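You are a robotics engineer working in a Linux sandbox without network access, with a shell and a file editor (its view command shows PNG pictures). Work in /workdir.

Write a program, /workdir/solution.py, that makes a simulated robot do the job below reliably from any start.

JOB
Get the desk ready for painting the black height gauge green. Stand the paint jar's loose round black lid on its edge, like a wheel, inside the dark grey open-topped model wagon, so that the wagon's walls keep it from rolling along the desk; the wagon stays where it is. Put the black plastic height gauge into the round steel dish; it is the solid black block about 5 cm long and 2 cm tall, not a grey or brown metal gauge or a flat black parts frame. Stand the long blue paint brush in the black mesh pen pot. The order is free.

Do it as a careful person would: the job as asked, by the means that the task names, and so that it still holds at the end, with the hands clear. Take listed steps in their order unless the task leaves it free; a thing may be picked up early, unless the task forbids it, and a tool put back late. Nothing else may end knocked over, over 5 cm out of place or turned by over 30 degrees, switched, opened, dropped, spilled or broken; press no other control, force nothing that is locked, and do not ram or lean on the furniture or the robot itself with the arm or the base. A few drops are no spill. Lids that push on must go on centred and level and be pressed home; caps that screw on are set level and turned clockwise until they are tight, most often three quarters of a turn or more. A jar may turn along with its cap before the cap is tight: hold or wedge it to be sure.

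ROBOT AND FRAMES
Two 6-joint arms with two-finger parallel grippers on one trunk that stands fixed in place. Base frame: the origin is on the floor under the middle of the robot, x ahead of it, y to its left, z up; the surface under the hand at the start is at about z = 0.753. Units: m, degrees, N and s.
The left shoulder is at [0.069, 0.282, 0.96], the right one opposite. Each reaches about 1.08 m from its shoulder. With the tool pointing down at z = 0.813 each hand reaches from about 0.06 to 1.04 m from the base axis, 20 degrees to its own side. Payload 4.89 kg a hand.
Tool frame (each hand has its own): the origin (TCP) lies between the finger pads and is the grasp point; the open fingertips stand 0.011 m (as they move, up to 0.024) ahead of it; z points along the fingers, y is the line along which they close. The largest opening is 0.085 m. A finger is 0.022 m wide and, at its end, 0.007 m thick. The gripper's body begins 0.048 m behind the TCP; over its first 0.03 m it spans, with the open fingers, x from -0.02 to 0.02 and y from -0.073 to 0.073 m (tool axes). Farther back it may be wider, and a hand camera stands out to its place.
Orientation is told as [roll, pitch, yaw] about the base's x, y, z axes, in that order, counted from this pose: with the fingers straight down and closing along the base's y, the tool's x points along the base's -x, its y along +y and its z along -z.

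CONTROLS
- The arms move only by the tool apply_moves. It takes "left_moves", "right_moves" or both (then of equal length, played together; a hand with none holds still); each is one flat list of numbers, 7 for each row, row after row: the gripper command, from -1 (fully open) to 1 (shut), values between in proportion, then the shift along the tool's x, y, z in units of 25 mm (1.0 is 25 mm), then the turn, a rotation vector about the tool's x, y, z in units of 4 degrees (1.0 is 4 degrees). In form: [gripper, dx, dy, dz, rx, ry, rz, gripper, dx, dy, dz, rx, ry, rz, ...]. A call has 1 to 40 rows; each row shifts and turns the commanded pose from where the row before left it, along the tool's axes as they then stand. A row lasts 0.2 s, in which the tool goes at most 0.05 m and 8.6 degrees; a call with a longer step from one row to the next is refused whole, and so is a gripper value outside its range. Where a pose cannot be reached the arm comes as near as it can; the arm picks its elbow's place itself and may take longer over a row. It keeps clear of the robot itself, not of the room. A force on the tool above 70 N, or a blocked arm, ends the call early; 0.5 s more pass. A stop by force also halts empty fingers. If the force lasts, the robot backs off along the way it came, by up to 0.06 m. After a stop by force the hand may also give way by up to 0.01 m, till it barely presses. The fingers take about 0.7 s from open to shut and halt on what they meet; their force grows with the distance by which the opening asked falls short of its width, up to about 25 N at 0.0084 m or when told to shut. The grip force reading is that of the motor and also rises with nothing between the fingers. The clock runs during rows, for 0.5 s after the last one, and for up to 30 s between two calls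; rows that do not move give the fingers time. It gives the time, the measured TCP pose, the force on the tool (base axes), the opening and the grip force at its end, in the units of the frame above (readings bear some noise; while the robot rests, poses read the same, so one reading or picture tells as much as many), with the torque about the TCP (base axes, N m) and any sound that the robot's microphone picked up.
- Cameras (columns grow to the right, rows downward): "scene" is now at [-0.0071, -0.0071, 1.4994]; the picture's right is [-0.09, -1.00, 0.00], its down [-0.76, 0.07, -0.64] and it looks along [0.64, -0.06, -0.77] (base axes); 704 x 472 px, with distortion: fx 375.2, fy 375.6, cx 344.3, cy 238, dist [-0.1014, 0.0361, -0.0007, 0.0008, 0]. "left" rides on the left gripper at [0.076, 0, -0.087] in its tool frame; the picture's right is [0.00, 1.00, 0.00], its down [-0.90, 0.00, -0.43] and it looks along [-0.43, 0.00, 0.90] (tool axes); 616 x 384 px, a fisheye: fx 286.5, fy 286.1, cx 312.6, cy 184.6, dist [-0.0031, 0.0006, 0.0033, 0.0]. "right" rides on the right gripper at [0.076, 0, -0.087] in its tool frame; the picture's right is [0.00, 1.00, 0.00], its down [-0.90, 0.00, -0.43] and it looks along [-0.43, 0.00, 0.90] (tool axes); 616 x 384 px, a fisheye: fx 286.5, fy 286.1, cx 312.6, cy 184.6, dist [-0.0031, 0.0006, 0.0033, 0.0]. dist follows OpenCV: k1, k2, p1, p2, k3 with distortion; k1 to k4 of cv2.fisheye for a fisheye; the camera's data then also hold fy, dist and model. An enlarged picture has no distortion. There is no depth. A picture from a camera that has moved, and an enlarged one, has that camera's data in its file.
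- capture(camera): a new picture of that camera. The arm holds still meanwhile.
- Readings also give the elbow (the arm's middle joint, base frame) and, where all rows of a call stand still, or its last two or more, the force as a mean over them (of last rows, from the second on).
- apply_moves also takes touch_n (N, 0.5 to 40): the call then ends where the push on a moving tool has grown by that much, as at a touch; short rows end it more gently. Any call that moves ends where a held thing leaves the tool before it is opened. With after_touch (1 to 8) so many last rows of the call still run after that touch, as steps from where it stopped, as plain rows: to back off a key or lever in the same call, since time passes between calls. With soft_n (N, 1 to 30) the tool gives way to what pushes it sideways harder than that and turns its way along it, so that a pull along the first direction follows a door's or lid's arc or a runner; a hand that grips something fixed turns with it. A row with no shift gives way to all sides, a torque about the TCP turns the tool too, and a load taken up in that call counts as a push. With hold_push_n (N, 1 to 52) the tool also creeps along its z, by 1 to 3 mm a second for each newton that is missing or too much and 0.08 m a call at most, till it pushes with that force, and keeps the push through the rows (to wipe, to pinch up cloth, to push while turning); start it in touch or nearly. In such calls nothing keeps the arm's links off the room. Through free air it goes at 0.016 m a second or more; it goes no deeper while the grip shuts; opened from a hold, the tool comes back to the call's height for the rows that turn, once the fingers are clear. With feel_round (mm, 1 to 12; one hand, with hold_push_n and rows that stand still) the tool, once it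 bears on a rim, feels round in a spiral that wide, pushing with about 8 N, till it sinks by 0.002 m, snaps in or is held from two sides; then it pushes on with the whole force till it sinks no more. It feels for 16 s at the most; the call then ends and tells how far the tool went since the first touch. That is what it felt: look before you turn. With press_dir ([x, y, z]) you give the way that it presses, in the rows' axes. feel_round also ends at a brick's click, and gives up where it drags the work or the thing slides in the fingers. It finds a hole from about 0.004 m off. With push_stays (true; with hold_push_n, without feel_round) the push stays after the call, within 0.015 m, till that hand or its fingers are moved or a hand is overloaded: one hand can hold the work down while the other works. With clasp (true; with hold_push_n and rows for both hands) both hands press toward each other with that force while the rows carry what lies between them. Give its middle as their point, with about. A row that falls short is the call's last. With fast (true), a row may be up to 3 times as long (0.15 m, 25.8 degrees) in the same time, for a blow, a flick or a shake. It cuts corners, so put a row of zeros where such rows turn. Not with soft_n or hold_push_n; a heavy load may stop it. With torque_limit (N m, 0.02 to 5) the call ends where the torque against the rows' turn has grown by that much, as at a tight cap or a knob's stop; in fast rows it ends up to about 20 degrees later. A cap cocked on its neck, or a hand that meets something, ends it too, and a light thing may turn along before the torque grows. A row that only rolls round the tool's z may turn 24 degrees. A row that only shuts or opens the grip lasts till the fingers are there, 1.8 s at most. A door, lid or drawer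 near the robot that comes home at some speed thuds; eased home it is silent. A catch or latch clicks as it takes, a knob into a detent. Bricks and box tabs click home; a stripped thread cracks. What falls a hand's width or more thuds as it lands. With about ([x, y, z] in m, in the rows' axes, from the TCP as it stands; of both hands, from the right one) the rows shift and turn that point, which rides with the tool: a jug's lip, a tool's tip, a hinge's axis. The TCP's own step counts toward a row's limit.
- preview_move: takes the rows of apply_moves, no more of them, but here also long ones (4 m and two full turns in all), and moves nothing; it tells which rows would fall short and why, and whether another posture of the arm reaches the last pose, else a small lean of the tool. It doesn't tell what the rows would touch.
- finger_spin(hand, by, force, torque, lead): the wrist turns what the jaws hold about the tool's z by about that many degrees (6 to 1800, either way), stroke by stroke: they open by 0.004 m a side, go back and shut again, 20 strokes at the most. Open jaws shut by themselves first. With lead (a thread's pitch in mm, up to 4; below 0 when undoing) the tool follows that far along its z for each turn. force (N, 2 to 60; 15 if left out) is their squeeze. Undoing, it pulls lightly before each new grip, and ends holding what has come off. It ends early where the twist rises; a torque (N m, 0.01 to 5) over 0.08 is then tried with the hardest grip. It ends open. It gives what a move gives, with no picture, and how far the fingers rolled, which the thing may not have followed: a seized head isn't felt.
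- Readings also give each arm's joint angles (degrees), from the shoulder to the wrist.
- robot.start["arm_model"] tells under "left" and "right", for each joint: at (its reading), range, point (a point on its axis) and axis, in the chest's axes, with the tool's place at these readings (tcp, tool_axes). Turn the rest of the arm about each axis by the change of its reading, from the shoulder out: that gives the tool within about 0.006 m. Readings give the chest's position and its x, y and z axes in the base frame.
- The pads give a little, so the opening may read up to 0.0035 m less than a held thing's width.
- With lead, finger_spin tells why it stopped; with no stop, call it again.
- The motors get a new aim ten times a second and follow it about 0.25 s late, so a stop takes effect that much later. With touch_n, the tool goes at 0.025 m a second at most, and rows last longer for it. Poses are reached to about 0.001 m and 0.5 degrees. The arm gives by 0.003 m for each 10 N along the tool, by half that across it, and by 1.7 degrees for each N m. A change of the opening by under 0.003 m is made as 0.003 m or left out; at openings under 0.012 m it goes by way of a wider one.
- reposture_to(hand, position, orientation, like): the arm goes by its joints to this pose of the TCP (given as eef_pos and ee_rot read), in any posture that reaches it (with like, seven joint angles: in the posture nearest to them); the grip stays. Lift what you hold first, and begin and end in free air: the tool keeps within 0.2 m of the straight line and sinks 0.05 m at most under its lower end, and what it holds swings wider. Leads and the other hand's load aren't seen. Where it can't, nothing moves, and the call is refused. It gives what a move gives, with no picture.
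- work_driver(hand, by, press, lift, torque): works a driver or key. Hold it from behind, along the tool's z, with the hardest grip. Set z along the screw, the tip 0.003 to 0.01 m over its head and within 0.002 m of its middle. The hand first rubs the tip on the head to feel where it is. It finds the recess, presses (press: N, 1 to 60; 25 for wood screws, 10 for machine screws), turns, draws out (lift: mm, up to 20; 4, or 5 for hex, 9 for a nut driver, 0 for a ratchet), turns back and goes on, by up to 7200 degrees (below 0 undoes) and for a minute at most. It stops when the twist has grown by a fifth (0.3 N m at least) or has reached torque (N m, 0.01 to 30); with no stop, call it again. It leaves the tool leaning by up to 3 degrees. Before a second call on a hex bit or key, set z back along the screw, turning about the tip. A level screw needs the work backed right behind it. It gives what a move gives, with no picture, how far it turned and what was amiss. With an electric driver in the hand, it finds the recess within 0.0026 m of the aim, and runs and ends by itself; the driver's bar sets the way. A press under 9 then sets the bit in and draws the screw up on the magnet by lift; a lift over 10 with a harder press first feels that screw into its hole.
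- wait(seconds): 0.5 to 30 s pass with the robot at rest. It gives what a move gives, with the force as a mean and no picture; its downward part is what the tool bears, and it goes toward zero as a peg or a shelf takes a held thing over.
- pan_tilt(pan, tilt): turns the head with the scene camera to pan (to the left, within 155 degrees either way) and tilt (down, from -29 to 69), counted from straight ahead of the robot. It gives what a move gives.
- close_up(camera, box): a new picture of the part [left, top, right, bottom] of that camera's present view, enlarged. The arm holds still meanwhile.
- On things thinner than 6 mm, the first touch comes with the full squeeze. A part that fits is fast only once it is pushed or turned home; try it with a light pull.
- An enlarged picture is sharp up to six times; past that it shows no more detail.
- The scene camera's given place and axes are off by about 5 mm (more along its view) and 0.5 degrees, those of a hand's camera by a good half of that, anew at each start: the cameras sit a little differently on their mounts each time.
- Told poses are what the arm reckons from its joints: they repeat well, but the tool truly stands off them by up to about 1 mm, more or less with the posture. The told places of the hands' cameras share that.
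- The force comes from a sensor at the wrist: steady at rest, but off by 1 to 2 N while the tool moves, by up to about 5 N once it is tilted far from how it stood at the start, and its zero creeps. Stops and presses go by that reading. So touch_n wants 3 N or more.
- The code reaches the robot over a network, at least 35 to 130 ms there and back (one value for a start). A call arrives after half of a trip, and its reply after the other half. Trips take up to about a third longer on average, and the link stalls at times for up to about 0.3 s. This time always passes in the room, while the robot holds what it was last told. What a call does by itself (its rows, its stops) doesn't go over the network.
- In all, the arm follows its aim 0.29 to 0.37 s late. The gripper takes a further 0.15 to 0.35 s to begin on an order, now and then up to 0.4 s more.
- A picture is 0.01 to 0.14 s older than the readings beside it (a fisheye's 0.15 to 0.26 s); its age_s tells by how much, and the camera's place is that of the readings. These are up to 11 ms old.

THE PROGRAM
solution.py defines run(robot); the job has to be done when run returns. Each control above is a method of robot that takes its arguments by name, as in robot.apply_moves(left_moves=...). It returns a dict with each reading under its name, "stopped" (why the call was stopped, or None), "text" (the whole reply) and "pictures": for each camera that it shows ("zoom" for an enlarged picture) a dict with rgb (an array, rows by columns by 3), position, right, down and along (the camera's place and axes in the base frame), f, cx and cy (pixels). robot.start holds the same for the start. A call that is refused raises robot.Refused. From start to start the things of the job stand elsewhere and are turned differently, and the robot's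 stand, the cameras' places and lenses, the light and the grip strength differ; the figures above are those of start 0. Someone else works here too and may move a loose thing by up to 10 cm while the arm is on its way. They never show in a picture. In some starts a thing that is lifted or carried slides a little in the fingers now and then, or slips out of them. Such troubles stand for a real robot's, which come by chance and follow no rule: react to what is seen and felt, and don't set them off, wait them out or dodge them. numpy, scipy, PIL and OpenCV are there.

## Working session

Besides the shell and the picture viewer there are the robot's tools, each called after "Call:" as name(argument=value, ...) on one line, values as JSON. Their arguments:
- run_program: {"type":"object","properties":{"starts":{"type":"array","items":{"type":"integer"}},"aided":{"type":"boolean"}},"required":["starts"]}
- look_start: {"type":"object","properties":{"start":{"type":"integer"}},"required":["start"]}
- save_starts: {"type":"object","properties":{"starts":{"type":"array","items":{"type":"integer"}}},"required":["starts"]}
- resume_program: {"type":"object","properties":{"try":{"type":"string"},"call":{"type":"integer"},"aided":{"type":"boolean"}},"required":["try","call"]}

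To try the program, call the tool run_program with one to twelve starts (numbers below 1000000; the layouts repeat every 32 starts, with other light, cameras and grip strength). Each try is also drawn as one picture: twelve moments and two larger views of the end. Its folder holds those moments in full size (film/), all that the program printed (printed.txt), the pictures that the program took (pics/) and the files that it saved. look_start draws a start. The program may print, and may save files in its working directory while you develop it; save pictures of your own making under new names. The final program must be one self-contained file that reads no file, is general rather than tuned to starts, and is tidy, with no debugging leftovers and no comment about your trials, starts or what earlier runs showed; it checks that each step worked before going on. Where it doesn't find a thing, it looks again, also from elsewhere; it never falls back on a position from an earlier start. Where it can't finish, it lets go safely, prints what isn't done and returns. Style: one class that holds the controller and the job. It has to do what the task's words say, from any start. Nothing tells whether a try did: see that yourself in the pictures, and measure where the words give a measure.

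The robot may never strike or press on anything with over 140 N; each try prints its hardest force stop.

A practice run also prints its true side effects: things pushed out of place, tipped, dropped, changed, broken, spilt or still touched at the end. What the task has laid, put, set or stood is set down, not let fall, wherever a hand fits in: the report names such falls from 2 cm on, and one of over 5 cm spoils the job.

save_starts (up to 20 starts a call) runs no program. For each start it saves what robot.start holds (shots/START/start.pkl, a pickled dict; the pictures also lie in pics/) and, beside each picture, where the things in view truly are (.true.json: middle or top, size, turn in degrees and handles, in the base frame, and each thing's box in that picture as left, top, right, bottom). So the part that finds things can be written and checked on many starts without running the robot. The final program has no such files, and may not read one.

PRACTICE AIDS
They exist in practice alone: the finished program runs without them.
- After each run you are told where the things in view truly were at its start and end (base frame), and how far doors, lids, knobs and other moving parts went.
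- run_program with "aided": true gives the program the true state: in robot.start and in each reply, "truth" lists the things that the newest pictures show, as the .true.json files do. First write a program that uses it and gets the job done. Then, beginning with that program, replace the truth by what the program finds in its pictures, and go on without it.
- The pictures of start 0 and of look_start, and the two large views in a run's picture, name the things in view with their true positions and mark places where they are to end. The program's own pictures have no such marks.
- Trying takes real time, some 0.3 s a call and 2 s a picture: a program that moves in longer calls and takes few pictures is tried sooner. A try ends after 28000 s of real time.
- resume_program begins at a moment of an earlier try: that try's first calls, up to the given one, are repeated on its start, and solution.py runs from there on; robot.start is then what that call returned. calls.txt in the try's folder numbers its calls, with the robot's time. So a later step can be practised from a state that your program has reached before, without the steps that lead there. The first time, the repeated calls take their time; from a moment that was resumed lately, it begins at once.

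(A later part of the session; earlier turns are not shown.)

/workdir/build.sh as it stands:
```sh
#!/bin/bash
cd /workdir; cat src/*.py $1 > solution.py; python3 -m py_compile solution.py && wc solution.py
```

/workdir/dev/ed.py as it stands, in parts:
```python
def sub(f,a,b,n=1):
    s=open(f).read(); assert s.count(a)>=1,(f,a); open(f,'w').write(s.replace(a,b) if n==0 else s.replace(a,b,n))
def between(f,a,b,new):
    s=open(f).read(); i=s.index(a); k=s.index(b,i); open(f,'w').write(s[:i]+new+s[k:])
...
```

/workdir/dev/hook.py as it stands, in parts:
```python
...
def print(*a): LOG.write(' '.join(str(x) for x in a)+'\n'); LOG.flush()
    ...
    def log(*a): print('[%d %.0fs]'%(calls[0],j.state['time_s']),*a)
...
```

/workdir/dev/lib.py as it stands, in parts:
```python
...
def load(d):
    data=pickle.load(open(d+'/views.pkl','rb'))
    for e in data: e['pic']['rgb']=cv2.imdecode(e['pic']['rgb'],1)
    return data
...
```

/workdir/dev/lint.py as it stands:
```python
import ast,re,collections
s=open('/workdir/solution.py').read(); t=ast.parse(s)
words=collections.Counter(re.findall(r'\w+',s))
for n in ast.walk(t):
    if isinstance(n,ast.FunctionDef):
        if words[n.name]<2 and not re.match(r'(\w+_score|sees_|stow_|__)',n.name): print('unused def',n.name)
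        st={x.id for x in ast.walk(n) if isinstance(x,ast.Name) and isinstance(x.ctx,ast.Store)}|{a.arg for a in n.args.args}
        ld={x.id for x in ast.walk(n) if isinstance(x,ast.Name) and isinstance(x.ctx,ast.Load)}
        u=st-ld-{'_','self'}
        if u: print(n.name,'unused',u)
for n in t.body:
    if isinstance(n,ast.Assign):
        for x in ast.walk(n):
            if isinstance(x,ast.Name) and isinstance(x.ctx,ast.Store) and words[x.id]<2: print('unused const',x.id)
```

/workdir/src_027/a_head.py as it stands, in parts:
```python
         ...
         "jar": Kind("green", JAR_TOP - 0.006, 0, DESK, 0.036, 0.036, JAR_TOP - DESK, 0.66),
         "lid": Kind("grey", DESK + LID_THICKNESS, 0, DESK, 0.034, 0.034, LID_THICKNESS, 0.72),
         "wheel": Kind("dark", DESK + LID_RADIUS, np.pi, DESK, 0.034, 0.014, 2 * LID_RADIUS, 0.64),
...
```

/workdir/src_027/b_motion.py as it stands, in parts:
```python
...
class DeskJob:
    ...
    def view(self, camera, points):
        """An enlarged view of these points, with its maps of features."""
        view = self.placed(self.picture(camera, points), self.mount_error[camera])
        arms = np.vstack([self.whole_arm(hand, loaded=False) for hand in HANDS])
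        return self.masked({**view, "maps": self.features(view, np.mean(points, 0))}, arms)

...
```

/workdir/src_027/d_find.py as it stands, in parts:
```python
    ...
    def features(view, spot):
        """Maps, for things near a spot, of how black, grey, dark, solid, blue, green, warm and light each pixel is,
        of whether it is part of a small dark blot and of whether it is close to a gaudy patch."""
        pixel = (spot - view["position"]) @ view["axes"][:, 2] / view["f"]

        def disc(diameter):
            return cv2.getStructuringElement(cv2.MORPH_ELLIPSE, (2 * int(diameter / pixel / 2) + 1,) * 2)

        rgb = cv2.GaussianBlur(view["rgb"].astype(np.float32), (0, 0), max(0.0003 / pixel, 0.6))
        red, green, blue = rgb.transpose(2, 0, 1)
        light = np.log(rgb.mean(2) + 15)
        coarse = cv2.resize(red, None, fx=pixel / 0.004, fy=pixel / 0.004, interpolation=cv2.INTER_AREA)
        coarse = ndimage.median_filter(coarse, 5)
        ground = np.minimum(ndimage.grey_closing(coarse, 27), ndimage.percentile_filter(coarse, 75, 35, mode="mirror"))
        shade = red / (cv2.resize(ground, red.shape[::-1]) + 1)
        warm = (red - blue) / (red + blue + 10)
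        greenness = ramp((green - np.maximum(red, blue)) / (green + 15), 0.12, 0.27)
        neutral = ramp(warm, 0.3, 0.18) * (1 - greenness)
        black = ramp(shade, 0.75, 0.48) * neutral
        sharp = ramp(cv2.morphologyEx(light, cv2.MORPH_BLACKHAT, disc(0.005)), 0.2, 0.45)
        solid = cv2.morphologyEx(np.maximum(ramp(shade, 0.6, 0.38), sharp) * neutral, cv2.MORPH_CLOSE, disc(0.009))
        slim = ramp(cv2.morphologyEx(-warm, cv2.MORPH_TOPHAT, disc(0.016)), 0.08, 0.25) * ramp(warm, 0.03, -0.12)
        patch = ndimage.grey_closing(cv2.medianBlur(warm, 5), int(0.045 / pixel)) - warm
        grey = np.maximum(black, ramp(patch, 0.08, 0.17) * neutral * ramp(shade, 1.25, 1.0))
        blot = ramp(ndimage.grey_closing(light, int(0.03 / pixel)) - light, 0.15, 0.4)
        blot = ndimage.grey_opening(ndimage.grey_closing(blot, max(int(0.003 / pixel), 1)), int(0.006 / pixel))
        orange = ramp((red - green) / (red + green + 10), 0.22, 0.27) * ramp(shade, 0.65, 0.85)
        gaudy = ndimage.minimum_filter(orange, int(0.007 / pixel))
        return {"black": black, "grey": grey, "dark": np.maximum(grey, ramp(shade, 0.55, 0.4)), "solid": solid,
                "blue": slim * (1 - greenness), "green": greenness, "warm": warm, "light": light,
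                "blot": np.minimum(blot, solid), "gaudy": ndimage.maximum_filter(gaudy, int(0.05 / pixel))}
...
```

```bash
cd /workdir; cat src/f_job.py
```

```text
    # ---------------------------------------------------------------- picking up and setting down

    def choose(self, hand, poses, ignore=(), margin=0.01):
        """The first of these poses that the arm reaches with a margin to spare, or else the roomiest, or None."""
        posts, opening, load = self.posts(ignore), self.opening[hand], self.load[hand]
        gaps = np.array([self.gap(*self.hand_balls(pose, opening, load), posts) for pose in poses])
        for index in np.argsort(-np.minimum(gaps, margin), kind="stable"):
            if gaps[index] > 0.003 and self.route(hand, [shifted(poses[index], 0.08 * UP), poses[index]], 0.045):
                return poses[index]
        return None

    def yaws(self, hand, yaw):
        """A yaw and its opposite, the handier one first."""
        own = yaw_and_lean(self.pose(hand)[1])[0]
        return sorted((yaw, yaw + np.pi), key=lambda yaw: abs(wrap(yaw - own)) + abs(wrap(yaw)) / 2)

    def line_up(self, hand, name, poses, height):
        """Brings a hand that high over the best of a thing's poses and returns it, or None if none has room.
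        The hand first stands a little to one side, where its camera sees the whole thing."""
        goal = self.choose(hand, poses(), (name,))
        for _ in range(5):
            if not goal:
                return None
            self.travel(hand, *[shifted(goal, (height + more) * UP - back * goal[1][:, 0])
                                for more in (0, 0.03, 0.07) for back in (0.035, 0.0)])
            if not (self.measure(hand, name, lenience=0.1) or self.load[hand] and self.measure(hand, name, 0.12)):
                self.misses[name].append(self.places[name])
                raise RuntimeError(f"the {name} is not where the head saw it")
            if not self.load[hand]:
                self.look_round(goal[0])
            last, goal = goal, self.choose(hand, poses(), (name,))
            if goal and alike(last, goal, 0.015, 0.3):
                self.travel(hand, shifted(goal, height * UP))
                return goal
        raise RuntimeError(f"the {name} does not stay in one place")

    def check_grip(self, hand, name):
        if not GRIPS[name].least < self.state[hand + "_opening"] < GRIPS[name].most:
            raise RuntimeError(f"the {name} is not properly in the {hand} hand")

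    def drag(self, hand, name):
        """Draws a thing out of a tight place, with the tips of the shut fingers on its top."""
        def tops():
            top = at(self.places[name], self.floor(name, self.places[name]) + KINDS[name].height)
            return [touching(top, tool_axes(yaw), 0.0) for yaw in sorted(np.arange(-6, 6) * np.pi / 6, key=abs)]

        def room(shift):
            poses = [shifted(top, share * shift - KINDS[name].height * UP) for share in (0.25, 0.5, 0.75, 1.0)]
            gaps = [self.gap(*self.hand_balls(pose, 0.0), self.posts((name,))) for pose in poses]
            end = top[0] + shift
            return min(sum(gaps), 2 * (end[0] - self.front)) - 0.05 * apart(end, (self.front + 0.2, 0.0))

        self.grip(hand, 0.0)
        top = self.line_up(hand, name, tops, 0.03)
        if not top:
            self.misses[name].append(self.places[name])
            raise RuntimeError(f"the {hand} hand cannot get at the {name}")
        self.feel(hand, shifted(top, -0.7 * KINDS[name].height * UP), 0.02, step=0.002)
        shift = max(circle(np.zeros(3), 0.05, 16), key=room)
        self.play(hand, self.path(self.pose(hand), shifted(self.pose(hand), shift), 0.003), hold_push_n=4.0)
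        self.move(hand, shifted(self.pose(hand), 0.02 * UP), step=0.005)

    def pick(self, hand, name, grasps, opening):
        """Takes a thing by the best of its grasps, each a point under it and the tool's axes.
        After a miss, another grasp comes first."""
        def poses():
            poses = [touching(*grasp, opening) for grasp in grasps()]
            return poses[self.missed(name, self.places[name]) % 4:] + poses

        self.park(OTHER[hand])
        self.grip(hand, opening)
        grasp = self.line_up(hand, name, poses, KINDS[name].height + 0.022)
        if not grasp:
            self.drag(hand, name)
            raise RuntimeError(f"there was no room for the fingers beside the {name}")
        self.take(hand, name, grasp)

    def take(self, hand, name, grasp):
        """Feels for the surface on both sides of a thing, grips the thing and lifts it a little."""
        self.misses[name].append(self.places[name])
        if self.feel(hand, shifted(grasp, -0.005 * UP), 0.009, step=0.002) > 0.03:
            raise RuntimeError(f"the fingers met something on the way down to the {name}")
        felt = self.pose(hand)[0][2] - grasp[0][2]
        swing = fingertip((GRIPS[name].least + GRIPS[name].most) / 2) - fingertip(self.opening[hand])
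        self.move(hand, shifted(grasp, (felt + swing + GRIPS[name].height) * UP))
        self.grip(hand, 0.0)
        self.check_grip(hand, name)
        place, axes = self.pose(hand)
        balls = self.covers.pop(name)
        balls[:, :3] = (balls[:, :3] + (felt - KINDS[name].height / 2) * UP - place) @ axes
        self.load[hand] = Load(name, balls)
        if name == "brush":
            self.make_room(hand, [0.002 * UP, *circle(0.002 * UP, 0.014, 12)], 0.004)
        self.move(hand, shifted(self.pose(hand), 0.015 * UP), step=0.005)
        self.check_grip(hand, name)
        self.misses[name].pop()

    def make_room(self, hand, shifts, margin):
        """Frees a load from what it could catch on, by the first of these shifts that leaves it a margin."""
        def room(pose):
            return min(self.gap(*self.hand_balls(pose, 0.01, self.load[hand]), self.posts()), margin)

        self.move(hand, max((shifted(self.pose(hand), shift) for shift in shifts), key=room), step=0.004)

    def resting(self, hand, point, yaw):
        """The pose, at that yaw, in which the load rests level on a surface at a point."""
        name, balls = self.load[hand]
        way = balls[-1] - balls[0]
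        pitch = turn([0, np.arctan(way[2] / way[0]) if name == "brush" else 0.0, 0])
        return point + ((pitch @ balls[0, :3])[2] + KINDS[name].height / 2) * UP, tool_axes(yaw) @ pitch

    def set_down(self, hand, goal, early):
        """Lowers the load until it stands, which may be up to early above the pose."""
        self.move(hand, shifted(goal, (early + 0.003) * UP), step=0.005, touch_n=6.0)
        if self.feel(hand, shifted(goal, -0.008 * UP), 0.011) > 0.008 + early:
            raise RuntimeError(f"the {self.load[hand].name} met something on the way down")

    def release(self, hand, spare):
        """Opens the fingers by that much and draws them straight back."""
        self.grip(hand, self.state[hand + "_opening"] + spare)
        self.load[hand] = None
        place, axes = self.pose(hand)
        self.move(hand, (place - 0.05 * axes[:, 2], axes), step=0.008)

    def put_in(self, hand, home, seats, depth, early):
        """Lines the load up over a container of that depth, sets it down in the best of its seats and lets go."""
        name = self.load[hand].name
        seat = self.line_up(hand, home, seats, depth + 0.017)
        if not seat:
            raise RuntimeError(f"there is no room for the hand over the {home}")
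        self.check_grip(hand, name)
        self.set_down(hand, seat, early)
        self.release(hand, 0.013)

    def put_aside(self, hand, near):
        """Sets what a hand holds down on a free part of the desk near a place, with room to grip it anew."""
        spots = lattice((self.front + 0.14, 0.15 * SIDE[hand]), (0.06, 0.3), 0.03, DESK)
        spots = sorted(spots, key=lambda spot: apart(spot, near))
        poses = [self.resting(hand, spot, yaw) for spot in spots if not self.inside("dish", spot)
                 for yaw in self.yaws(hand, np.pi / 2)]
        posts = self.posts()
        posts[:, 3] += np.where(posts[:, 2] >= POT_TOP, 0.07, 0.02)
        poses.sort(key=lambda pose: -min(self.gap(*self.hand_balls(pose, 0.03, self.load[hand]), posts), 0.003))
        goal = self.choose(hand, poses[:40]) or poses[0]
        self.travel(hand, shifted(goal, 0.04 * UP))
        self.feel(hand, shifted(goal, -0.008 * UP), 0.011, step=0.0015)
        self.release(hand, 0.014)

    def stand_back(self):
        """Empties both hands, setting down what they still hold, parks them and looks at the desk."""
        for hand in sorted(HANDS, key=lambda hand: self.load[hand] is not None):
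            if self.load[hand] and self.state[hand + "_opening"] > 0.002:
                self.make_room(hand, np.outer(np.arange(0.02, 0.15, 0.02), UP), 0.015)
                self.put_aside(hand, self.pose(hand)[0])
            elif self.opening[hand] == 0 or self.pose(hand)[0][2] < CLUTTER:
                self.release(hand, 0.012 if self.opening[hand] == 0 else 0.0)
            self.park(hand)
        self.aim_head(WORK_MIDDLE - [0.09, 0, 0])

    # ---------------------------------------------------------------- the lid

    def meeting(self, giver):
        """The poses, in a V, in which one hand holds the lid by its rim and the other by its faces."""
        taker, posts = OTHER[giver], self.posts()
        options = []
        for z, azimuth in itertools.product((0.075, 0.09, 0.12, 0.16), (0.0, -0.4, 0.4)):
            side = heading(azimuth + SIDE[giver] * np.pi / 2)
            giving, taking = -(side + UP) / np.sqrt(2), (side - UP) / np.sqrt(2)
            for spot in lattice((self.front + 0.16, 0.0), (0.04, 0.2), 0.04, DESK + z):
                give = (spot - giving * (fingertip(2 * LID_RADIUS) - 0.0048),
                        np.column_stack([taking, np.cross(giving, taking), giving]))
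                take = (spot - taking * (fingertip(LID_THICKNESS) + 0.002),
                        np.column_stack([-heading(azimuth), np.cross(taking, -heading(azimuth)), taking]))
                gap = min(self.gap(*self.hand_balls(pose, 0.05), posts) for pose in (give, take))
                below = (np.linalg.norm(posts[:, :2] - spot[:2], axis=1) - posts[:, 3]).min()
                cost = 4 * z + 0.1 * abs(azimuth) + 0.3 * apart(spot, self.places["wagon"]) - 2 * min(below, 0.05)
                if gap > 0.004:
                    options.append((cost - 10 * min(gap, 0.012), give, take))
        for _, give, take in sorted(options, key=lambda option: option[0]):
            approach = shifted(take, 0.12 * UP - 0.08 * take[1][:, 2])
            if self.clear_route(giver, give) and self.clear_route(taker, approach):
                return give, take
        raise RuntimeError("there is no room to pass the lid from hand to hand")

    def pass_lid(self, giver):
        """Passes the lid to the other hand, which then holds it on edge."""
        taker = OTHER[giver]
        give, take = self.meeting(giver)
        self.grip(taker, 0.03)
        self.travel(giver, give)
        self.travel(taker, shifted(take, -0.05 * take[1][:, 2]))
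        self.check_grip(giver, "lid")
        self.move(taker, shifted(take, -0.022 * take[1][:, 2]), step=0.008)
        if self.feel(taker, take, 0.002, step=0.002) > 0.003:
            raise RuntimeError("the fingers met the lid's rim")
        self.grip(taker, 0.0)
        self.check_grip(taker, "wheel")
        ahead = fingertip(LID_THICKNESS) + 0.002
        self.load[taker] = Load("wheel", np.array([[0, 0, ahead, LID_RADIUS]]))
        self.release(giver, 0.018)
        self.check_grip(taker, "wheel")
        self.park(giver)

    def free_lid(self):
        """Takes a lid that has fallen over out of the wagon and lays it on the desk.
        Where an end wall leaves no room for a finger, the lid is gripped above the walls."""
        lid = self.places["lid"]
        hand = side_of(lid)
        point = at(lid, WAGON_FLOOR if apart(lid, self.places["wagon"]) < 0.009 else WAGON_TOP + 0.005)
        self.grip(hand, 0.044)
        grasps = [touching(point, tool_axes(yaw), 0.044) for yaw in self.yaws(hand, lid[2] + np.pi / 2)]
        grasp = self.choose(hand, grasps, ("wagon", "lid"))
        if not grasp:
            raise RuntimeError("there is no room for the hand over the wagon")
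        self.travel(hand, shifted(grasp, 0.035 * UP))
        self.take(hand, "lid", grasp)
        self.stand_back()

    def stow_lid(self):
        """A lid that lies flat is gripped by its rim and passed on, to get it on edge."""
        self.need("wagon")
        if "lid" in self.covers and self.inside("wagon", self.places["lid"]):
            self.free_lid()
        form = self.find_lid_form()
        hand = self.hand_for(form, side_of(self.places[form] - self.places["wagon"]))

        def rim_grasps():
            point = at(self.places["lid"], self.floor("lid", self.places["lid"]))
            return [(point, tool_axes(-SIDE[hand] * yaw)) for yaw in np.radians([60, 90, 30, 0, 120, -30, -60])]

        def face_grasps():
            point = at(self.places["wheel"], self.floor("wheel", self.places["wheel"]))
            return [(point, tool_axes(yaw)) for yaw in self.yaws(hand, self.places["wheel"][2])]

        def seats():
            wagon = self.places["wagon"]
            return [self.resting(hand, at(wagon, WAGON_FLOOR), yaw) for yaw in self.yaws(hand, wagon[2])]

        if form == "lid":
            self.pick(hand, "lid", rim_grasps, 0.052)
            self.pass_lid(hand)
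            hand = OTHER[hand]
        else:
            self.pick(hand, "wheel", face_grasps, 0.032)
        self.put_in(hand, "wagon", seats, WAGON_TOP - WAGON_FLOOR, 0.009)

    # ---------------------------------------------------------------- the gauge

    def bare_bearings(self):
        """The bearings from the dish's middle in which no small parts lie on its floor."""
        middle = at(self.places["dish"], DISH_FLOOR)
        view = self.view("scene", circle(middle, DISH_RADIUS))
        bearings = np.arange(24) * np.pi / 12
        places = np.array([[*(middle + 0.03 * heading(bearing))[:2], bearing] for bearing in bearings])
        parts = self.sample(view, "solid", self.spread(places, lattice((-0.008, 0), (0.018, 0.022), 0.001, DISH_FLOOR)))
        return bearings[np.argsort(self.average(parts))][:4]

    def pick_gauge(self):
        """Takes the gauge, if possible with the hand on the dish's side, and returns the hand."""
        def grasps():
            place = self.places["gauge"]
            return [(at(place, self.floor("gauge", place)) + along * heading(place[2]), tool_axes(yaw))
                    for along in (0.0, 0.007, -0.007) for yaw in self.yaws(hand, place[2])]

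        hand = self.hand_for(self.need("gauge"), side_of(self.places["dish"]))
        self.pick(hand, "gauge", grasps, 0.038)
        return hand

    def stow_gauge(self):
        """Where no hand reaches both the gauge and the dish, the gauge is first brought to the desk's middle."""
        def seats():
            middle = at(self.places["dish"], DISH_FLOOR)
            return [self.resting(hand, middle + 0.03 * heading(bearing), yaw)
                    for bearing in bearings for yaw in self.yaws(hand, bearing + np.pi / 2)]

        self.need("dish")
        if self.inside("dish", self.places[self.need("gauge")]):
            return
        bearings = self.bare_bearings()
        hand = self.pick_gauge()
        if self.hand_for("dish", hand) != hand:
            self.put_aside(hand, WORK_MIDDLE)
            self.stand_back()
            hand = self.pick_gauge()
        self.put_in(hand, "dish", seats, DISH_TOP - DISH_FLOOR, 0.012)

    # ---------------------------------------------------------------- the brush

    def held_brush(self, hand):
        """The handle's end and the way to the bristles, in the tool's frame."""
        first, last = self.load[hand].balls[[0, -1], :3]
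        way = (last - first) / np.linalg.norm(last - first)
        return first - BRUSH_RADIUS * way, way

    def measure_held_brush(self, hand):
        """Sees with the head how the brush sits between the fingers, as it may have slid or swung."""
        place, axes = self.pose(hand)
        end, way = self.held_brush(hand)
        middle = place + axes @ (end + way * BRUSH_LENGTH / 2)
        view = self.view("scene", np.vstack([circle(middle + z * UP, 0.06) for z in (-0.14, 0.14)]))
        angles = np.arctan2(way[2], way[0]) + np.arange(-0.9, 0.9, 0.015)
        depths, angles, lengths = np.meshgrid(np.arange(0, 0.03, 0.003), angles, np.arange(0.04, 0.22, 0.002))
        ways = np.stack([np.cos(angles), 0 * angles, np.sin(angles)], -1).reshape(-1, 3)
        ends = depths.reshape(-1, 1) * UP - lengths.reshape(-1, 1) * ways
        scores = self.handle_score(reframed(view, place, axes), ends, ways)
        if scores.max() < 0.55:
            raise RuntimeError("the brush is not to be seen in the hand")
        end, way = (values[scores > scores.max() - 0.02].mean(0) for values in (ends, ways))
        balls = beads(end + BRUSH_RADIUS * way, end + (BRUSH_LENGTH - BRUSH_RADIUS) * way, BRUSH_RADIUS)
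        self.load[hand] = self.load[hand]._replace(balls=balls)

    def brush_grasps(self):
        """Grasps on the brush. The first ones, toward the bristles and with the camera on that side,
        serve to stand it in the pot. The others only serve to fetch it from a tight place."""
        place, slope = self.places["brush"], self.slopes["brush"]
        middle, way = at(place, self.floor("brush", place)), heading(place[2], slope)
        good = itertools.product([np.pi], (0.0, 0.25, 0.45), (0.135, 0.155, 0.125, 0.175, 0.145, 0.185))
        poor = itertools.product((0.0, np.pi), (0.0, 0.3, -0.3), (0.115, 0.135, 0.095, 0.155, 0.075, 0.18))
        last = itertools.product((0.0, np.pi), (0.0, -0.3, -0.5), (0.06, 0.045))
        grasps = []
        for flip, pitch, length in itertools.chain(good, poor, last):
            point = middle + (length - BRUSH_LENGTH / 2) * way
            lean = (pitch - slope) * heading(place[2] + np.pi / 2)
            grasps.append((at(point, max(point[2] - 0.012, DESK)), tool_axes(place[2] + flip, lean)))
        return grasps

    def brush_poses(self, hand, azimuth):
        """The poses that hold the brush at each stage of its way, with its bristles toward that azimuth."""
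        end, way = self.held_brush(hand)
        poses = []
        for slope, z, distance in BRUSH_STAGES:
            axes = tool_axes(azimuth + np.pi, (slope + np.arctan2(way[2], way[0])) * np.cross(heading(azimuth), UP))
            poses.append((at(self.places["pot"], z) + distance * heading(azimuth) - axes @ end, axes))
        return poses

    def brush_azimuth(self, hand):
        """The way in which the brush is to lean in the pot: across the head's line of sight, if the arm can."""
        sight = np.arctan2(self.places["pot"][1], self.places["pot"][0])
        for azimuth in sight - SIDE[hand] * np.radians([115, 130, 100, 75, 55, -75, -90]):
            level, *stages = self.brush_poses(hand, azimuth)
            stages.append(shifted(stages[-1], -0.05 * stages[-1][1][:, 2]))
            carry = self.clear_route(hand, level) or self.clear_route(hand, shifted(level, 0.05 * UP))
            rest = carry and self.route(hand, stages, 0.025, (carry[0][-1], carry[1][-1]), self.held_brush(hand)[0])
            clear = rest and self.route_gaps(hand, rest, 0.03, None).min() > 0.005
            if clear and self.reaches(hand, carry[0] + rest[0]):
                return azimuth
        raise RuntimeError("the arm cannot bring the brush over the pot")

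    def stow_brush(self):
        """The brush is carried low and level, turned bristles up beside the pot and lowered onto its floor."""
        self.need("pot")
        self.need("brush")
        if self.tries["brush"] > 1:
            self.find_brush_slope()
        hand = self.hand_for("brush", side_of(self.places["pot"]))
        self.pick(hand, "brush", self.brush_grasps, 0.03)
        end, way = self.held_brush(hand)
        if way[0] < 0 or end[0] * way[0] + (end[2] - fingertip(0.009)) * way[2] > -0.12:
            raise RuntimeError("the brush lies too tight to be gripped near its bristles")
        azimuth = self.brush_azimuth(hand)
        level, beside, over, seat = self.brush_poses(hand, azimuth)
        self.travel(hand, level, shifted(level, 0.05 * UP))
        self.travel(hand, beside, about=end)
        for _ in range(5):
            self.travel(hand, over, about=self.held_brush(hand)[0])
            self.check_grip(hand, "brush")
            self.measure_held_brush(hand)
            if not (self.measure("scene", "pot") or self.measure("scene", "pot", 0.12)):
                raise RuntimeError("the pot is no longer where it was")
            over, seat = self.brush_poses(hand, azimuth)[-2:]
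            if alike(self.pose(hand), over, 0.015, 0.1):
                break
        self.move(hand, over)
        self.set_down(hand, seat, 0.012)
        self.release(hand, 0.025)

    # ---------------------------------------------------------------- the whole job

    def persist(self, step, *arguments):
        """Tries a step, with both hands free at first, until it has worked or the attempts are spent."""
        for _ in range(ATTEMPTS):
            try:
                self.stand_back()
                step(*arguments)
                return True
            except (RuntimeError, LookupError, ValueError, self.robot.Refused) as trouble:
                print(f"Setback: {trouble}.")
                self.state = self.robot.wait(seconds=1.0)
                if isinstance(trouble, LookupError):
                    break
        return False

    def prepare(self):
        self.find_front()
        self.scan("pot")
        self.calibrate()

    def stow(self, name):
        """Puts a thing where it belongs, and sees that it is there."""
        self.survey()
        self.tries[name] += 1
        if self.tries[name] == 1 or not self.is_stowed(name, expected=False):
            getattr(self, "stow_" + name)()
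            self.stand_back()
            if not self.is_stowed(name, expected=True):
                raise RuntimeError(f"the {name} has not stayed in the {HOMES[name]}")
        self.stowed.add(name)

    def review(self):
        self.stowed = {name for name in HOMES if self.is_stowed(name, expected=name in self.stowed)}

    def run(self):
        self.persist(self.prepare)
        for _ in range(2):
            for name in HOMES:
                if name not in self.stowed:
                    self.persist(self.stow, name)
            self.persist(self.review)
            if len(self.stowed) == len(HOMES):
                print("The lid stands in the wagon, the gauge lies in the dish and the brush stands in the pot.")
                return
        for name in HOMES.keys() - self.stowed:
            print(f"Not done: the {name} is not in the {HOMES[name]}.")


def run(robot):
    DeskJob(robot).run()
```

```bash
cd /workdir/dev; cat t_k7.py; cat ed.py; cat hook.py | head -80; ls
```

```text
from lib import *
L=pickle.load(open('lidviews.pkl','rb')); res=[]
for n,moved,e in L:
    e['pic']['rgb']=cv2.imdecode(e['pic']['rgb'],1); j,v=eview(e); c=C(e['truth'],NAMES['lid'])
    if np.isnan(j.sample(v,'grey',c[None])[0]): continue
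    f=j.search(v,'lid',c,0.012); s=f[0] if f else (0,9,9)
    false=0
    if 'tile' in e['stack'] or 'measure' not in e['stack']:
        j.covers.pop('lid',None); j.covers.pop('wheel',None); oth=j.posts(('lid',))
        false=max([m[0] for m in j.search(j.masked(v,j.walls()),'lid',e['pts'].mean(0),0.28 if e['cam']=='scene' else 0.16) if apart(m[1:],c)>0.03 and m[1]>j.front and (np.linalg.norm(oth[:,:2]-m[1:3],axis=1)>oth[:,3]).all()]+[0])
    res.append((s[0],apart(s[1:],c)*1e3,false,n,e['call'],e['cam'],moved))
pickle.dump(res,open(sys.argv[1],'wb'))
a=np.array([r[:3] for r in res]); print(len(a),'score pct',np.percentile(a[:,0],[0,3,10,50]),'<.72:',(a[:,0]<.72).sum(),'err',np.percentile(a[:,1],[50,90,98]),'false',np.sort(a[:,2])[-6:])
for r in sorted(res)[:12]: print('  %.2f %.1f %.2f'%r[:3],*r[3:])
def sub(f,a,b,n=1):
    s=open(f).read(); assert s.count(a)>=1,(f,a); open(f,'w').write(s.replace(a,b) if n==0 else s.replace(a,b,n))
def between(f,a,b,new):
    s=open(f).read(); i=s.index(a); k=s.index(b,i); open(f,'w').write(s[:i]+new+s[k:])
A,B,C,D,E,F=['/workdir/src/'+x for x in ('a_head.py','b_motion.py','c_calib.py','d_find.py','e_look.py','f_job.py')]


# ---- development hook
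import pickle, time, traceback
NAMES={'lid':'green paint lid','wheel':'green paint lid','gauge':'black height gauge','wagon':'open wagon floor','pot':'pen pot','dish':'dish','jar':'green paint jar','brush':'art brush'}
LOG=open('log.txt','w')
def print(*a): LOG.write(' '.join(str(x) for x in a)+'\n'); LOG.flush()
def extra(j,log,wrapm,T): pass
def run(robot):
    T={}; data=[]; calls=[0]; t0=time.process_time(); held={}
    def where(): return '>'.join([f.name for f in traceback.extract_stack() if f.name not in('g','run','where','upd','play','drive','persist','<module>','stow','<lambda>')][-3:])
    def upd(r):
        for t in r.get('truth',[]):
            n=t['name']; c=t.get('centre',t.get('top'))
            if n in T and n in NAMES.values():
                o=T[n].get('centre',T[n].get('top'))
                if np.linalg.norm(np.subtract(c,o))>0.004 and n not in [NAMES[l.name] for l in j.load.values() if l]: print('   ~ truth',calls[0],where(),n,o,'->',c,t.get('yaw'),t.get('tilt'))
            T[n]=t
        for h,l in j.load.items():
            if not l: held.pop(h,None)
            elif h+'_eef_pos' in r:
                t=[t for t in r.get('truth',[]) if t['name']==NAMES[l.name]]
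                if t:
                    p=np.array(r[h+'_eef_pos']); R=Rotation.from_euler('xyz',r[h+'_ee_rot'],degrees=True).as_matrix()@FINGERS_DOWN
                    loc=(np.array(t[0]['centre'])-p)@R
                    if h in held and np.linalg.norm(loc-held[h])>0.0035: print('   ~ slid',calls[0],where(),l.name,np.round(held[h]*1e3),'->',np.round(loc*1e3),'op',r[h+'_opening'])
                    held[h]=loc
    class Rb:
        def __getattr__(s,n):
            f=getattr(robot,n)
            if n in('start','Refused'): return f
            def g(**k):
                calls[0]+=1; r=f(**k); upd(r)
                if r.get('stopped') and 'as much as was asked' not in r['stopped']: print('   ! stopped',calls[0],where(),r['stopped'][:70],[r[h+'_eef_pos'] for h in HANDS if h in r['stopped']],'t',r['time_s'])
                return r
            return g
    j=DeskJob(Rb()); upd(robot.start)
    def wrapm(name,after=None,before=None):
        f=getattr(j,name)
        def g(*a,**k):
            if before: before(*a,**k)
            r=f(*a,**k)
            if after: after(r,*a,**k)
            return r
        setattr(j,name,g)
    def log(*a): print('[%d %.0fs]'%(calls[0],j.state['time_s']),*a)
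    last={}
    def a_pic(r,cam,pts):
        last.update(cam=cam)
        data.append(dict(call=calls[0],cam=cam,pic={**r,'rgb':cv2.imencode('.jpg',r['rgb'],[1,97,cv2.IMWRITE_JPEG_SAMPLING_FACTOR,cv2.IMWRITE_JPEG_SAMPLING_FACTOR_444])[1]},pts=np.array(pts),state={k:v for k,v in j.state.items() if k not in('pictures','text','truth')},err=dict(j.mount_error),front=j.front,slopes=dict(j.slopes),
                         truth=dict(T),places=dict(j.places),covers=dict(j.covers),load={h:l and tuple(l) for h,l in j.load.items()},stack=[f.name for f in traceback.extract_stack() if f.name not in('g','a_pic','run')][-7:]))
    wrapm('picture',a_pic)
    def a_spot(r,view,name,centre,reach,lenience=0):
        if 'find_brush_slope' in where(): return
        if (np.max(reach)>0.125 or np.max(reach)<0.011) and last['cam']=='scene': return
        e=''
        if r and NAMES[name] in T:
            t=T[NAMES[name]]; c=t.get('centre',t.get('top')); e='err %+.1f %+.1f %+.0f'%((r[1]-c[0])*1e3,(r[2]-c[1])*1e3,np.degrees(wrap(r[3]-np.radians(t['yaw']),KINDS[name].period)) if KINDS[name].period else 0)
            if apart(r[1:3],c)>0.012: e+=' WRONG'
        log('see',last['cam'],name,'%.2f (%.3f %.3f %.0f)'%(*r[:3],np.degrees(r[3])) if r else None,e)
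    wrapm('spot',a_spot)
    wrapm('grip',lambda r,h,o: o==0 and log('shut',h,r))
    wrapm('feel',lambda r,h,g,*a,**k: log('feel',h,'short %.1f'%(r*1e3),np.round(j.pose(h)[0],4)))
    wrapm('release',lambda r,h,s: log('released',h))
    wrapm('put_aside',before=lambda h,n: log('ASIDE',h))
    wrapm('drag',before=lambda h,n: log('DRAG',h,n))
    wrapm('find_brush_slope',lambda r: log('SLOPE %.0f'%np.degrees(j.slopes['brush']),np.round(j.places['brush'],3),T['art brush']['centre'],T['art brush']['yaw']))
    wrapm('make_room',lambda r,h,*a: log('ROOM',np.round(j.pose(h)[0],3)),lambda h,*a: log('room?',np.round(j.pose(h)[0],3),'%.4f'%j.gap(*j.hand_balls(j.pose(h),0.01,j.load[h]),j.posts())))
    wrapm('sweep',before=lambda n: log('SWEEP',n))
    wrapm('solve_mounts',lambda r,shots,spot: log('cal',np.round(spot,2),'front %.3f'%j.front,{k:np.round(v*1e3,1).tolist() for k,v in j.mount_error.items()}))
    wrapm('measure_held_brush',lambda r,h: log('held',*[np.round(v,3) for v in j.held_brush(h)]))
    for n in HOMES: wrapm('sees_%s_stowed'%n,lambda r,views,n=n: log('check',n,len(views),r,T.get(NAMES[n],{}).get('centre'),T.get(NAMES[n],{}).get('tilt')))
    wrapm('free_lid',before=lambda: log('FREE',np.round(j.places['lid'],3),T[NAMES['lid']]['centre']))
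    extra(j,log,wrapm,T)
    try: j.run()
    except Exception: print(traceback.format_exc())
    log('end cpu %.0f'%(time.process_time()-t0),[(T[NAMES[n]]['centre'],T[NAMES[n]]['tilt']) for n in HOMES if NAMES[n] in T])
    pickle.dump(data,open('views.pkl','wb'))
b2.sh
br.sh
brushviews.pkl
collect.py
dres.pkl
dviews.pkl
ed.py
gres.pkl
gres2.pkl
gviews.pkl
gviews2.pkl
hook.py
lc2.pkl
lcl.py
lg.sh
lib.py
lidchecks.pkl
lidviews.pkl
lint.py
mk_d.py
mk_g.py
mk_g2.py
mk_lc.py
mk_lc2.py
mk_lid.py
mk_wh.py
mont.py
old.pkl
sd.pkl
show.py
summ.py
t_az.py
t_b.py
t_c.py
t_c2.py
t_cal.py
t_cal2.py
t_cal3.py
t_d1.py
t_d2.py
t_d3.py
t_d4.py
t_d5.py
t_edge.py
t_find.py
t_flip.py
t_flip2.py
t_g.py
t_g2.py
t_g3.py
t_g4.py
t_gs.py
t_gv.py
t_h.py
t_hb.py
t_j.py
t_k1.py
t_k2.py
t_k3.py
t_k4.py
t_k5.py
t_k6.py
t_k7.py
t_l.py
t_l2.py
t_l3.py
t_l4.py
t_l5.py
t_l6.py
t_l7.py
t_l8.py
t_l9.py
t_lid.py
t_lv.py
t_n1.py
t_n2.py
t_n3.py
t_n4.py
t_n5.py
t_n6.py
t_n7.py
t_p.py
t_pb.py
t_pv.py
t_r.py
t_s.py
t_s2.py
t_s3.py
t_s4.py
t_s5.py
t_s6.py
t_sl.py
t_v.py
t_v2.py
t_v3.py
t_v4.py
t_v5.py
t_w.py
t_wh.py
t_wh2.py
t_wheel.py
wh.pkl
x_close.py
x_drop.py
x_misc.py
x_park.py
x_prev.py
x_side.py
x_worst.py
```

```bash
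cd /workdir; cp -r src src_031; cat dev/lib.py; python3 - <<'E'
exec(open('/workdir/dev/ed.py').read())
between(D,'        rgb = cv2.GaussianBlur(view["rgb"].astype(np.float32), (0, 0), max(0.0003','        greenness =','''        def ground(values):
            coarse = cv2.resize(values, None, fx=pixel / 0.004, fy=pixel / 0.004, interpolation=cv2.INTER_AREA)
            coarse = ndimage.median_filter(coarse, 5)
            usual = ndimage.percentile_filter(coarse, 75, 35, mode="mirror")
            return cv2.resize(np.minimum(ndimage.grey_closing(coarse, 27), usual), values.shape[::-1])

        rgb = cv2.GaussianBlur(view["rgb"].astype(np.float32), (0, 0), max(0.0003 / pixel, 0.6))
        red, green, blue = rgb.transpose(2, 0, 1)
        light = np.log(rgb.mean(2) + 15)
        shade = red / (ground(red) + 1)
        warm = (red - blue) / (red + blue + 10)
''')
sub(D,'patch = ndimage.grey_closing(cv2.medianBlur(warm, 5), int(0.045 / pixel)) - warm','patch = np.minimum(ndimage.grey_closing(cv2.medianBlur(warm, 5), int(0.045 / pixel)), ground(warm)) - warm')
E
./build.sh; cd dev; time python3 t_k7.py new.pkl
```

```text
import glob,pickle,os,sys,time,re
import numpy as np, cv2
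np.set_printoptions(precision=4,suppress=True,linewidth=200)
src=''.join(open(f).read() for f in sorted(glob.glob('/workdir/src/*.py')))
exec(compile(src,'sol','exec'),globals())
class FR:
    def __init__(s,n): s.start=pickle.load(open(f'/workdir/shots/{n%32}/start.pkl','rb'))
def sets(only=None):
    for d in sorted(glob.glob('/workdir/runs/00[45]_start*'),key=lambda d:int(d.split('start')[1])):
        n=int(d.split('start')[1])
        if only and n not in only: continue
        T,data=pickle.load(open(d+'/data.pkl','rb'))
        j=DeskJob(FR(n))
        if os.path.exists(d+'/cal.pkl'): j.mount_error=pickle.load(open(d+'/cal.pkl','rb'))
        yield n,d,j,T,data
def C(T,n): return np.array(T[n].get('centre',T[n].get('top')))
def mont(ims,cols,out):
    h=max(i.shape[0] for i in ims); w=max(i.shape[1] for i in ims)
    ims=[np.clip(i,0,255).astype(np.uint8) for i in ims]
    ims=[np.dstack([i]*3) if i.ndim==2 else i for i in ims]
    ims=[np.pad(i,((0,h-i.shape[0]+2),(0,w-i.shape[1]+2),(0,0))) for i in ims]
    while len(ims)%cols: ims.append(np.zeros_like(ims[0]))
    cv2.imwrite('/workdir/view/'+out,np.vstack([np.hstack(ims[k:k+cols]) for k in range(0,len(ims),cols)])[...,::-1])
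NAMES={'lid':'green paint lid','gauge':'black height gauge','wagon':'open wagon floor','pot':'pen pot','dish':'dish','jar':'green paint jar','brush':'art brush'}
def mkview(j,cam,p,pose,opening,spot):
    v=j.placed(p,j.mount_error[cam])
    v['maps']=j.features(v,spot)
    return j.masked(v,np.array([[0,0,-5,.01]]) if cam=='scene' else np.vstack(j.hand_balls(pose,opening)))
def load(d):
    data=pickle.load(open(d+'/views.pkl','rb'))
    for e in data: e['pic']['rgb']=cv2.imdecode(e['pic']['rgb'],1)
    return data
def job(e,n=0):
    j=DeskJob(FR(n)); j.state=e['state']; j.mount_error=e['err']; j.places=dict(e['places']); j.covers=dict(e['covers']); j.load={h:(Load(*l[:2]) if isinstance(l,tuple) else None) for h,l in e['load'].items()}; j.front=e.get('front',0.3); return j
def eview(e):
    j=job(e); v=j.placed(e['pic'],e['err'][e['cam']]); v['maps']=j.features(v,e['pts'].mean(0)); return j,j.masked(v,np.vstack([j.whole_arm(h,loaded=False) for h in HANDS]))
def runs(pat):
    return sorted(glob.glob('/workdir/runs/'+pat),key=lambda d:(d.split('/')[-1][:3],int(d.split('start')[1])))
def label(im,t,h=330):
    im=cv2.resize(im,(int(im.shape[1]*h/im.shape[0]),h),interpolation=cv2.INTER_AREA); cv2.putText(im,t,(3,14),0,.5,(255,255,0)); return im
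 1517  9941 83702 solution.py
171 score pct [0.3127 0.7116 0.8879 0.9712] <.72: 6 err [1.     2.319  3.6396] false [0.5685 0.5749 0.5769 0.5809 0.5954 0.6008]
  0.31 9.9 0.49 013_32 79 scene True
  0.35 3.8 0.55 016_46 309 scene True
  0.62 0.4 0.42 019_36 96 scene True
  0.66 0.3 0.00 019_36 100 scene True
  0.71 4.3 0.53 016_40 342 scene True
  0.71 0.4 0.56 013_44 79 scene True
  0.74 3.1 0.43 015_33 116 scene True
  0.79 3.5 0.60 025_20 79 scene True
  0.81 0.9 0.00 013_44 86 scene True
  0.82 3.3 0.47 015_32 115 scene True
  0.84 3.0 0.43 014_39 149 scene True
  0.84 0.1 0.55 016_48 37 scene False
real	1m3.435s
user	1m2.297s
sys	0m1.367s
```

```bash
cd /workdir/dev; cat t_wh2.py; echo ----; cat t_wh.py; echo; python3 - <<'E'
import pickle,numpy as np
o=pickle.load(open('old.pkl','rb')); n=pickle.load(open('new.pkl','rb'))
d=sorted([(b[0]-a[0],a[0],b[0],a[3],a[4],a[5]) for a,b in zip(o,n)])
for x in d[:6]+d[-6:]: print(x)
E
```

```text
from lib import *
from multiprocessing import Pool
es=pickle.load(open('/workdir/dev/wh.pkl','rb'))
def one(e):
    c=C(e['truth'],NAMES['lid']); m=e['pts'].mean(0); reach=min(0.17,np.ptp(e['pts'][:,0])/2-0.015)
    j,v=eview(e); j.covers.pop('lid',None); j.covers.pop('wheel',None); v=j.masked(v,j.walls()); oth=j.posts()
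    ms=j.search(v,'wheel',m,reach)
    ok=lambda p:p[0]>j.front-0.005 and abs(p[1])<0.64 and p[0]<0.95 and (np.linalg.norm(oth[:,:2]-p[:2],axis=1)>oth[:,3]).all()
    tr=[x for x in ms if apart(x[1:],c)<0.008]; fa=[x for x in ms if apart(x[1:],c)>0.03 and ok(np.array(x[1:]))]
    vis=np.abs(c-m)[:2].max()<reach and np.isfinite(j.sample(v,'dark',circle(c,0.02))).mean()>0.9
    return e['run'],e['call'],e['cam'][0]+('t' if reach>0.1 else 'm'),(tr[0][0] if tr else 0) if vis else None,fa[0] if fa else None
with Pool(4) as p: R=p.map(one,es)
for k in ('st','sm','lt','rt','lm','rm'):
    print(k,'true',sorted(round(r[3],2) for r in R if r[2]==k and r[3] is not None))
    print('   false',[(r[0][1:3]+r[0][-2:],r[1],np.round(r[4][:3],2).tolist()) for r in sorted((r for r in R if r[2]==k and r[4]),key=lambda r:-r[4][0])[:6]])
----
from lib import *
es=pickle.load(open('/workdir/dev/wh.pkl','rb')); ims=[]
for e in es:
    c=C(e['truth'],NAMES['lid']); m=e['pts'].mean(0)
    if np.abs(c-m)[:2].max()>min(0.17,np.ptp(e['pts'][:,0])/2-0.015) or not re.search(sys.argv[1],e['run']): continue
    j,v=eview(e); ms=j.search(v,'wheel',c,0.012); s=ms[0][0] if ms else -1
    p=project(v,c); r=int(0.035*v['f']/np.linalg.norm(c-v['position'])); x,y=p.astype(int)
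    if min(x,y)<r: continue
    im=v['rgb'][y-r:y+r,x-r:x+r]
    g=np.nan_to_num(v['maps']['grey'][y-r:y+r,x-r:x+r])*255
    if im.shape[0]!=im.shape[1]: continue
    ims.append(np.vstack([label(im,'%s %s %.2f'%(e['run'][-2:],e['cam'][0],s),130),np.dstack([cv2.resize(g,(130,130))]*3)]))
print(len(ims)); mont(ims[:44],11,'s.png')

(-0.09435843229293828, 0.9170086860656739, 0.8226502537727356, '015_32', 115, 'scene')
(-0.013847136497497692, 0.9601191043853761, 0.9462719678878784, '015_33', 119, 'scene')
(-0.013630616664886519, 0.9780709743499756, 0.9644403576850891, '031_76', 149, 'scene')
(-0.011846184730529785, 0.9366722345352173, 0.9248260498046875, '015_38', 37, 'scene')
(-0.011432135105133079, 0.9905655860900879, 0.9791334509849549, '031_214', 167, 'right')
(-0.010922789573669434, 0.6726661562919617, 0.6617433667182923, '019_36', 100, 'scene')
(0.1043776273727417, 0.8668092727661133, 0.971186900138855, '016_46', 73, 'scene')
(0.13909393548965454, 0.7396562933921814, 0.878750228881836, '019_36', 128, 'left')
(0.19954517483711232, 0.8004548490047455, 1.0000000238418578, '016_46', 77, 'scene')
(0.2063186764717102, 0.7364594578742981, 0.9427781343460083, '016_42', 86, 'left')
(0.32570350468158715, 0.639806815981865, 0.9655103206634521, '031_214', 146, 'scene')
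(0.34980830550193787, 0.5843380033969879, 0.9341463088989258, '031_214', 173, 'left')
```

```bash
cd /workdir/dev; nproc; time python3 t_wh2.py; sed 's#/workdir/src/#/workdir/src_031/#' lib.py > /tmp/lib.py; cp t_wh2.py /tmp/; cd /tmp; python3 t_wh2.py
```

```text
2
st true [0.65, 0.66, 0.74, 0.78, 0.79, 0.81, 0.82, 0.85, 0.85, 0.87, 0.87, 0.88, 0.88, 0.88, 0.89, 0.9, 0.9, 0.9, 0.91, 0.91, 0.92, 0.93, 0.93, 0.94, 0.94, 0.95, 0.96, 1.0]
   false [('1642', 126, [0.77, 0.87, -0.23]), ('1742', 126, [0.71, 0.87, -0.23]), ('1734', 86, [0.7, 0.79, -0.24]), ('1834', 86, [0.7, 0.79, -0.24]), ('1847', 102, [0.7, 0.75, -0.02]), ('1634', 86, [0.69, 0.79, -0.24])]
sm true [0.8, 0.84, 0.85, 0.88, 0.92, 0.92, 0.93, 0.93, 0.94, 0.97, 0.97, 0.99, 1.03]
   false [('1834', 78, [0.63, 0.52, 0.13]), ('1839', 98, [0.62, 0.48, -0.47]), ('1734', 78, [0.61, 0.52, 0.13]), ('1848', 85, [0.61, 0.47, -0.49]), ('1748', 85, [0.61, 0.47, -0.49]), ('1637', 78, [0.61, 0.48, 0.27])]
lt true [0.68, 0.75, 0.8, 0.82, 0.82]
   false [('1742', 197, [0.64, 0.9, 0.41]), ('1839', 290, [0.59, 0.56, 0.1]), ('1734', 154, [0.59, 0.84, 0.41]), ('1634', 154, [0.56, 0.88, 0.41]), ('1851', 252, [0.55, 0.52, 0.2]), ('1851', 158, [0.55, 0.84, 0.41])]
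rt true [0, 0.57, 0.62, 0.63, 0.81, 0.84, 0.87]
   false [('1848', 134, [0.63, 0.77, -0.02]), ('1634', 159, [0.62, 0.59, -0.31]), ('1734', 139, [0.62, 0.59, -0.32]), ('1742', 169, [0.61, 0.81, -0.02]), ('1742', 158, [0.61, 0.57, -0.32]), ('1848', 153, [0.6, 0.84, -0.48])]
lm true [0.82, 0.87, 0.87, 0.88, 0.94, 0.95, 0.97, 1.0]
   false [('1642', 143, [0.61, 0.56, -0.08]), ('1734', 204, [0.38, 0.63, 0.18]), ('1634', 202, [0.36, 0.63, 0.1]), ('1845', 119, [0.35, 0.56, 0.07]), ('1748', 104, [0.19, 0.51, 0.15]), ('1634', 332, [0.18, 0.59, 0.46])]
rm true [0.9, 0.9, 0.94, 0.94, 0.95, 0.96, 1.01]
   false [('1634', 736, [0.31, 0.82, -0.28]), ('1839', 261, [0.25, 0.8, -0.23]), ('1640', 158, [0.23, 0.59, -0.18]), ('1748', 229, [0.22, 0.8, -0.31]), ('1746', 121, [0.22, 0.62, -0.17]), ('1637', 117, [0.22, 0.57, 0.03])]
st true [0.65, 0.65, 0.72, 0.76, 0.78, 0.78, 0.78, 0.81, 0.82, 0.84, 0.85, 0.86, 0.88, 0.88, 0.89, 0.89, 0.89, 0.9, 0.91, 0.91, 0.93, 0.93, 0.93, 0.94, 0.94, 0.94, 0.96, 1.0]
   false [('1642', 126, [0.77, 0.87, -0.23]), ('1742', 126, [0.71, 0.87, -0.23]), ('1734', 86, [0.7, 0.79, -0.24]), ('1834', 86, [0.7, 0.79, -0.24]), ('1634', 86, [0.69, 0.79, -0.24]), ('1648', 91, [0.69, 0.77, -0.26])]
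sm true [0.68, 0.84, 0.85, 0.85, 0.92, 0.92, 0.93, 0.93, 0.93, 0.94, 0.97, 0.99, 1.03]
   false [('1634', 78, [0.65, 0.52, 0.13]), ('1834', 78, [0.63, 0.52, 0.13]), ('1734', 78, [0.62, 0.52, 0.13]), ('1839', 98, [0.62, 0.48, -0.47]), ('1648', 85, [0.61, 0.48, -0.49]), ('1848', 85, [0.61, 0.47, -0.49])]
lt true [0.69, 0.75, 0.8, 0.82, 0.82]
   false [('1839', 290, [0.59, 0.56, 0.1]), ('1634', 154, [0.59, 0.84, 0.41]), ('1742', 197, [0.58, 0.89, 0.41]), ('1851', 158, [0.55, 0.84, 0.41]), ('1851', 252, [0.55, 0.52, 0.2]), ('1734', 154, [0.55, 0.85, 0.41])]
rt true [0, 0.58, 0.6, 0.62, 0.84, 0.84, 0.86]
   false [('1634', 159, [0.62, 0.59, -0.31]), ('1734', 139, [0.62, 0.59, -0.32]), ('1742', 158, [0.61, 0.57, -0.32]), ('1848', 137, [0.6, 0.88, -0.33]), ('1848', 153, [0.6, 0.84, -0.48]), ('1742', 169, [0.59, 0.81, -0.02])]
lm true [0.79, 0.83, 0.84, 0.88, 0.94, 0.94, 0.97, 1.0]
   false [('1642', 143, [0.6, 0.56, -0.08]), ('1634', 202, [0.36, 0.63, 0.09]), ('1734', 204, [0.31, 0.63, 0.16]), ('1742', 242, [0.28, 0.51, 0.08]), ('1845', 119, [0.22, 0.56, 0.05]), ('1634', 332, [0.19, 0.59, 0.46])]
rm true [0.9, 0.9, 0.93, 0.94, 0.95, 0.96, 1.02]
   false [('1848', 243, [0.63, 0.64, -0.3]), ('1737', 153, [0.35, 0.62, -0.05]), ('1851', 223, [0.34, 0.77, -0.21]), ('1634', 736, [0.31, 0.82, -0.28]), ('1839', 261, [0.3, 0.81, -0.15]), ('1640', 158, [0.23, 0.59, -0.18])]
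real	1m49.426s
user	3m27.956s
sys	0m5.875s
```

```bash
cd /workdir; python3 - <<'E'
exec(open('/workdir/dev/ed.py').read())
sub(A,'LID_THICKNESS, 0.72),','LID_THICKNESS, 0.68),')
s=open(C).read().rstrip('\n')+'\n'; open(C,'w').write(s)
E
head -3 src/d_find.py | cat -A | head -3; tail -2 src/c_calib.py | cat -A | cut -c1-80; head -2 src/c_calib.py | cut -c1-60;  tail -1 src/b_motion.py | cut -c1-60
```

```text
    # ---------------------------------------------------------------- finding things$
$
    @staticmethod$
            self.park(hand)$
        self.solve_mounts(shots, spot)$
    # ------------------------------------------------------
```

```bash
cd /workdir; echo >> src/c_calib.py; ./build.sh; grep -n -B2 -A1 '# -----' solution.py | cut -c1-90; awk 'length>120' solution.py; python3 dev/lint.py; tail -4 solution.py; cp -r src src_032
```

```text
 1517  9941 83702 solution.py
213-        self.tiles = {}
214-
215:    # ---------------------------------------------------------------- the arms' geome
216-
--
304-        return min(gaps)
305-
306:    # ---------------------------------------------------------------- paths
307-
--
386-        return f"{hand} hand would fall short" not in self.robot.preview_move(**self.m
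387-
388:    # ---------------------------------------------------------------- moving
389-
--
460-                                                 like=list(self.robot.start[hand + "_j
461-
462:    # ---------------------------------------------------------------- cameras
463-
--
505-            self.head_view = self.robot.capture(camera="scene")["pictures"]["scene"]
506-
507:    # ---------------------------------------------------------------- the cameras' mo
508-
--
585-        self.solve_mounts(shots, spot)
586-
587:    # ---------------------------------------------------------------- finding things
588-
--
823-
824-
825:    # ---------------------------------------------------------------- looking
826-
--
1089-        return sees(views)
1090-
1091:    # ---------------------------------------------------------------- picking up and
1092-
--
1248-        self.aim_head(WORK_MIDDLE - [0.09, 0, 0])
1249-
1250:    # ---------------------------------------------------------------- the lid
1251-
--
1335-        self.put_in(hand, "wagon", seats, WAGON_TOP - WAGON_FLOOR, 0.009)
1336-
1337:    # ---------------------------------------------------------------- the gauge
1338-
--
1375-        self.put_in(hand, "dish", seats, DISH_TOP - DISH_FLOOR, 0.012)
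1376-
1377:    # ---------------------------------------------------------------- the brush
1378-
--
1465-        self.release(hand, 0.025)
1466-
1467:    # ---------------------------------------------------------------- the whole job
1468-


def run(robot):
    DeskJob(robot).run()
```

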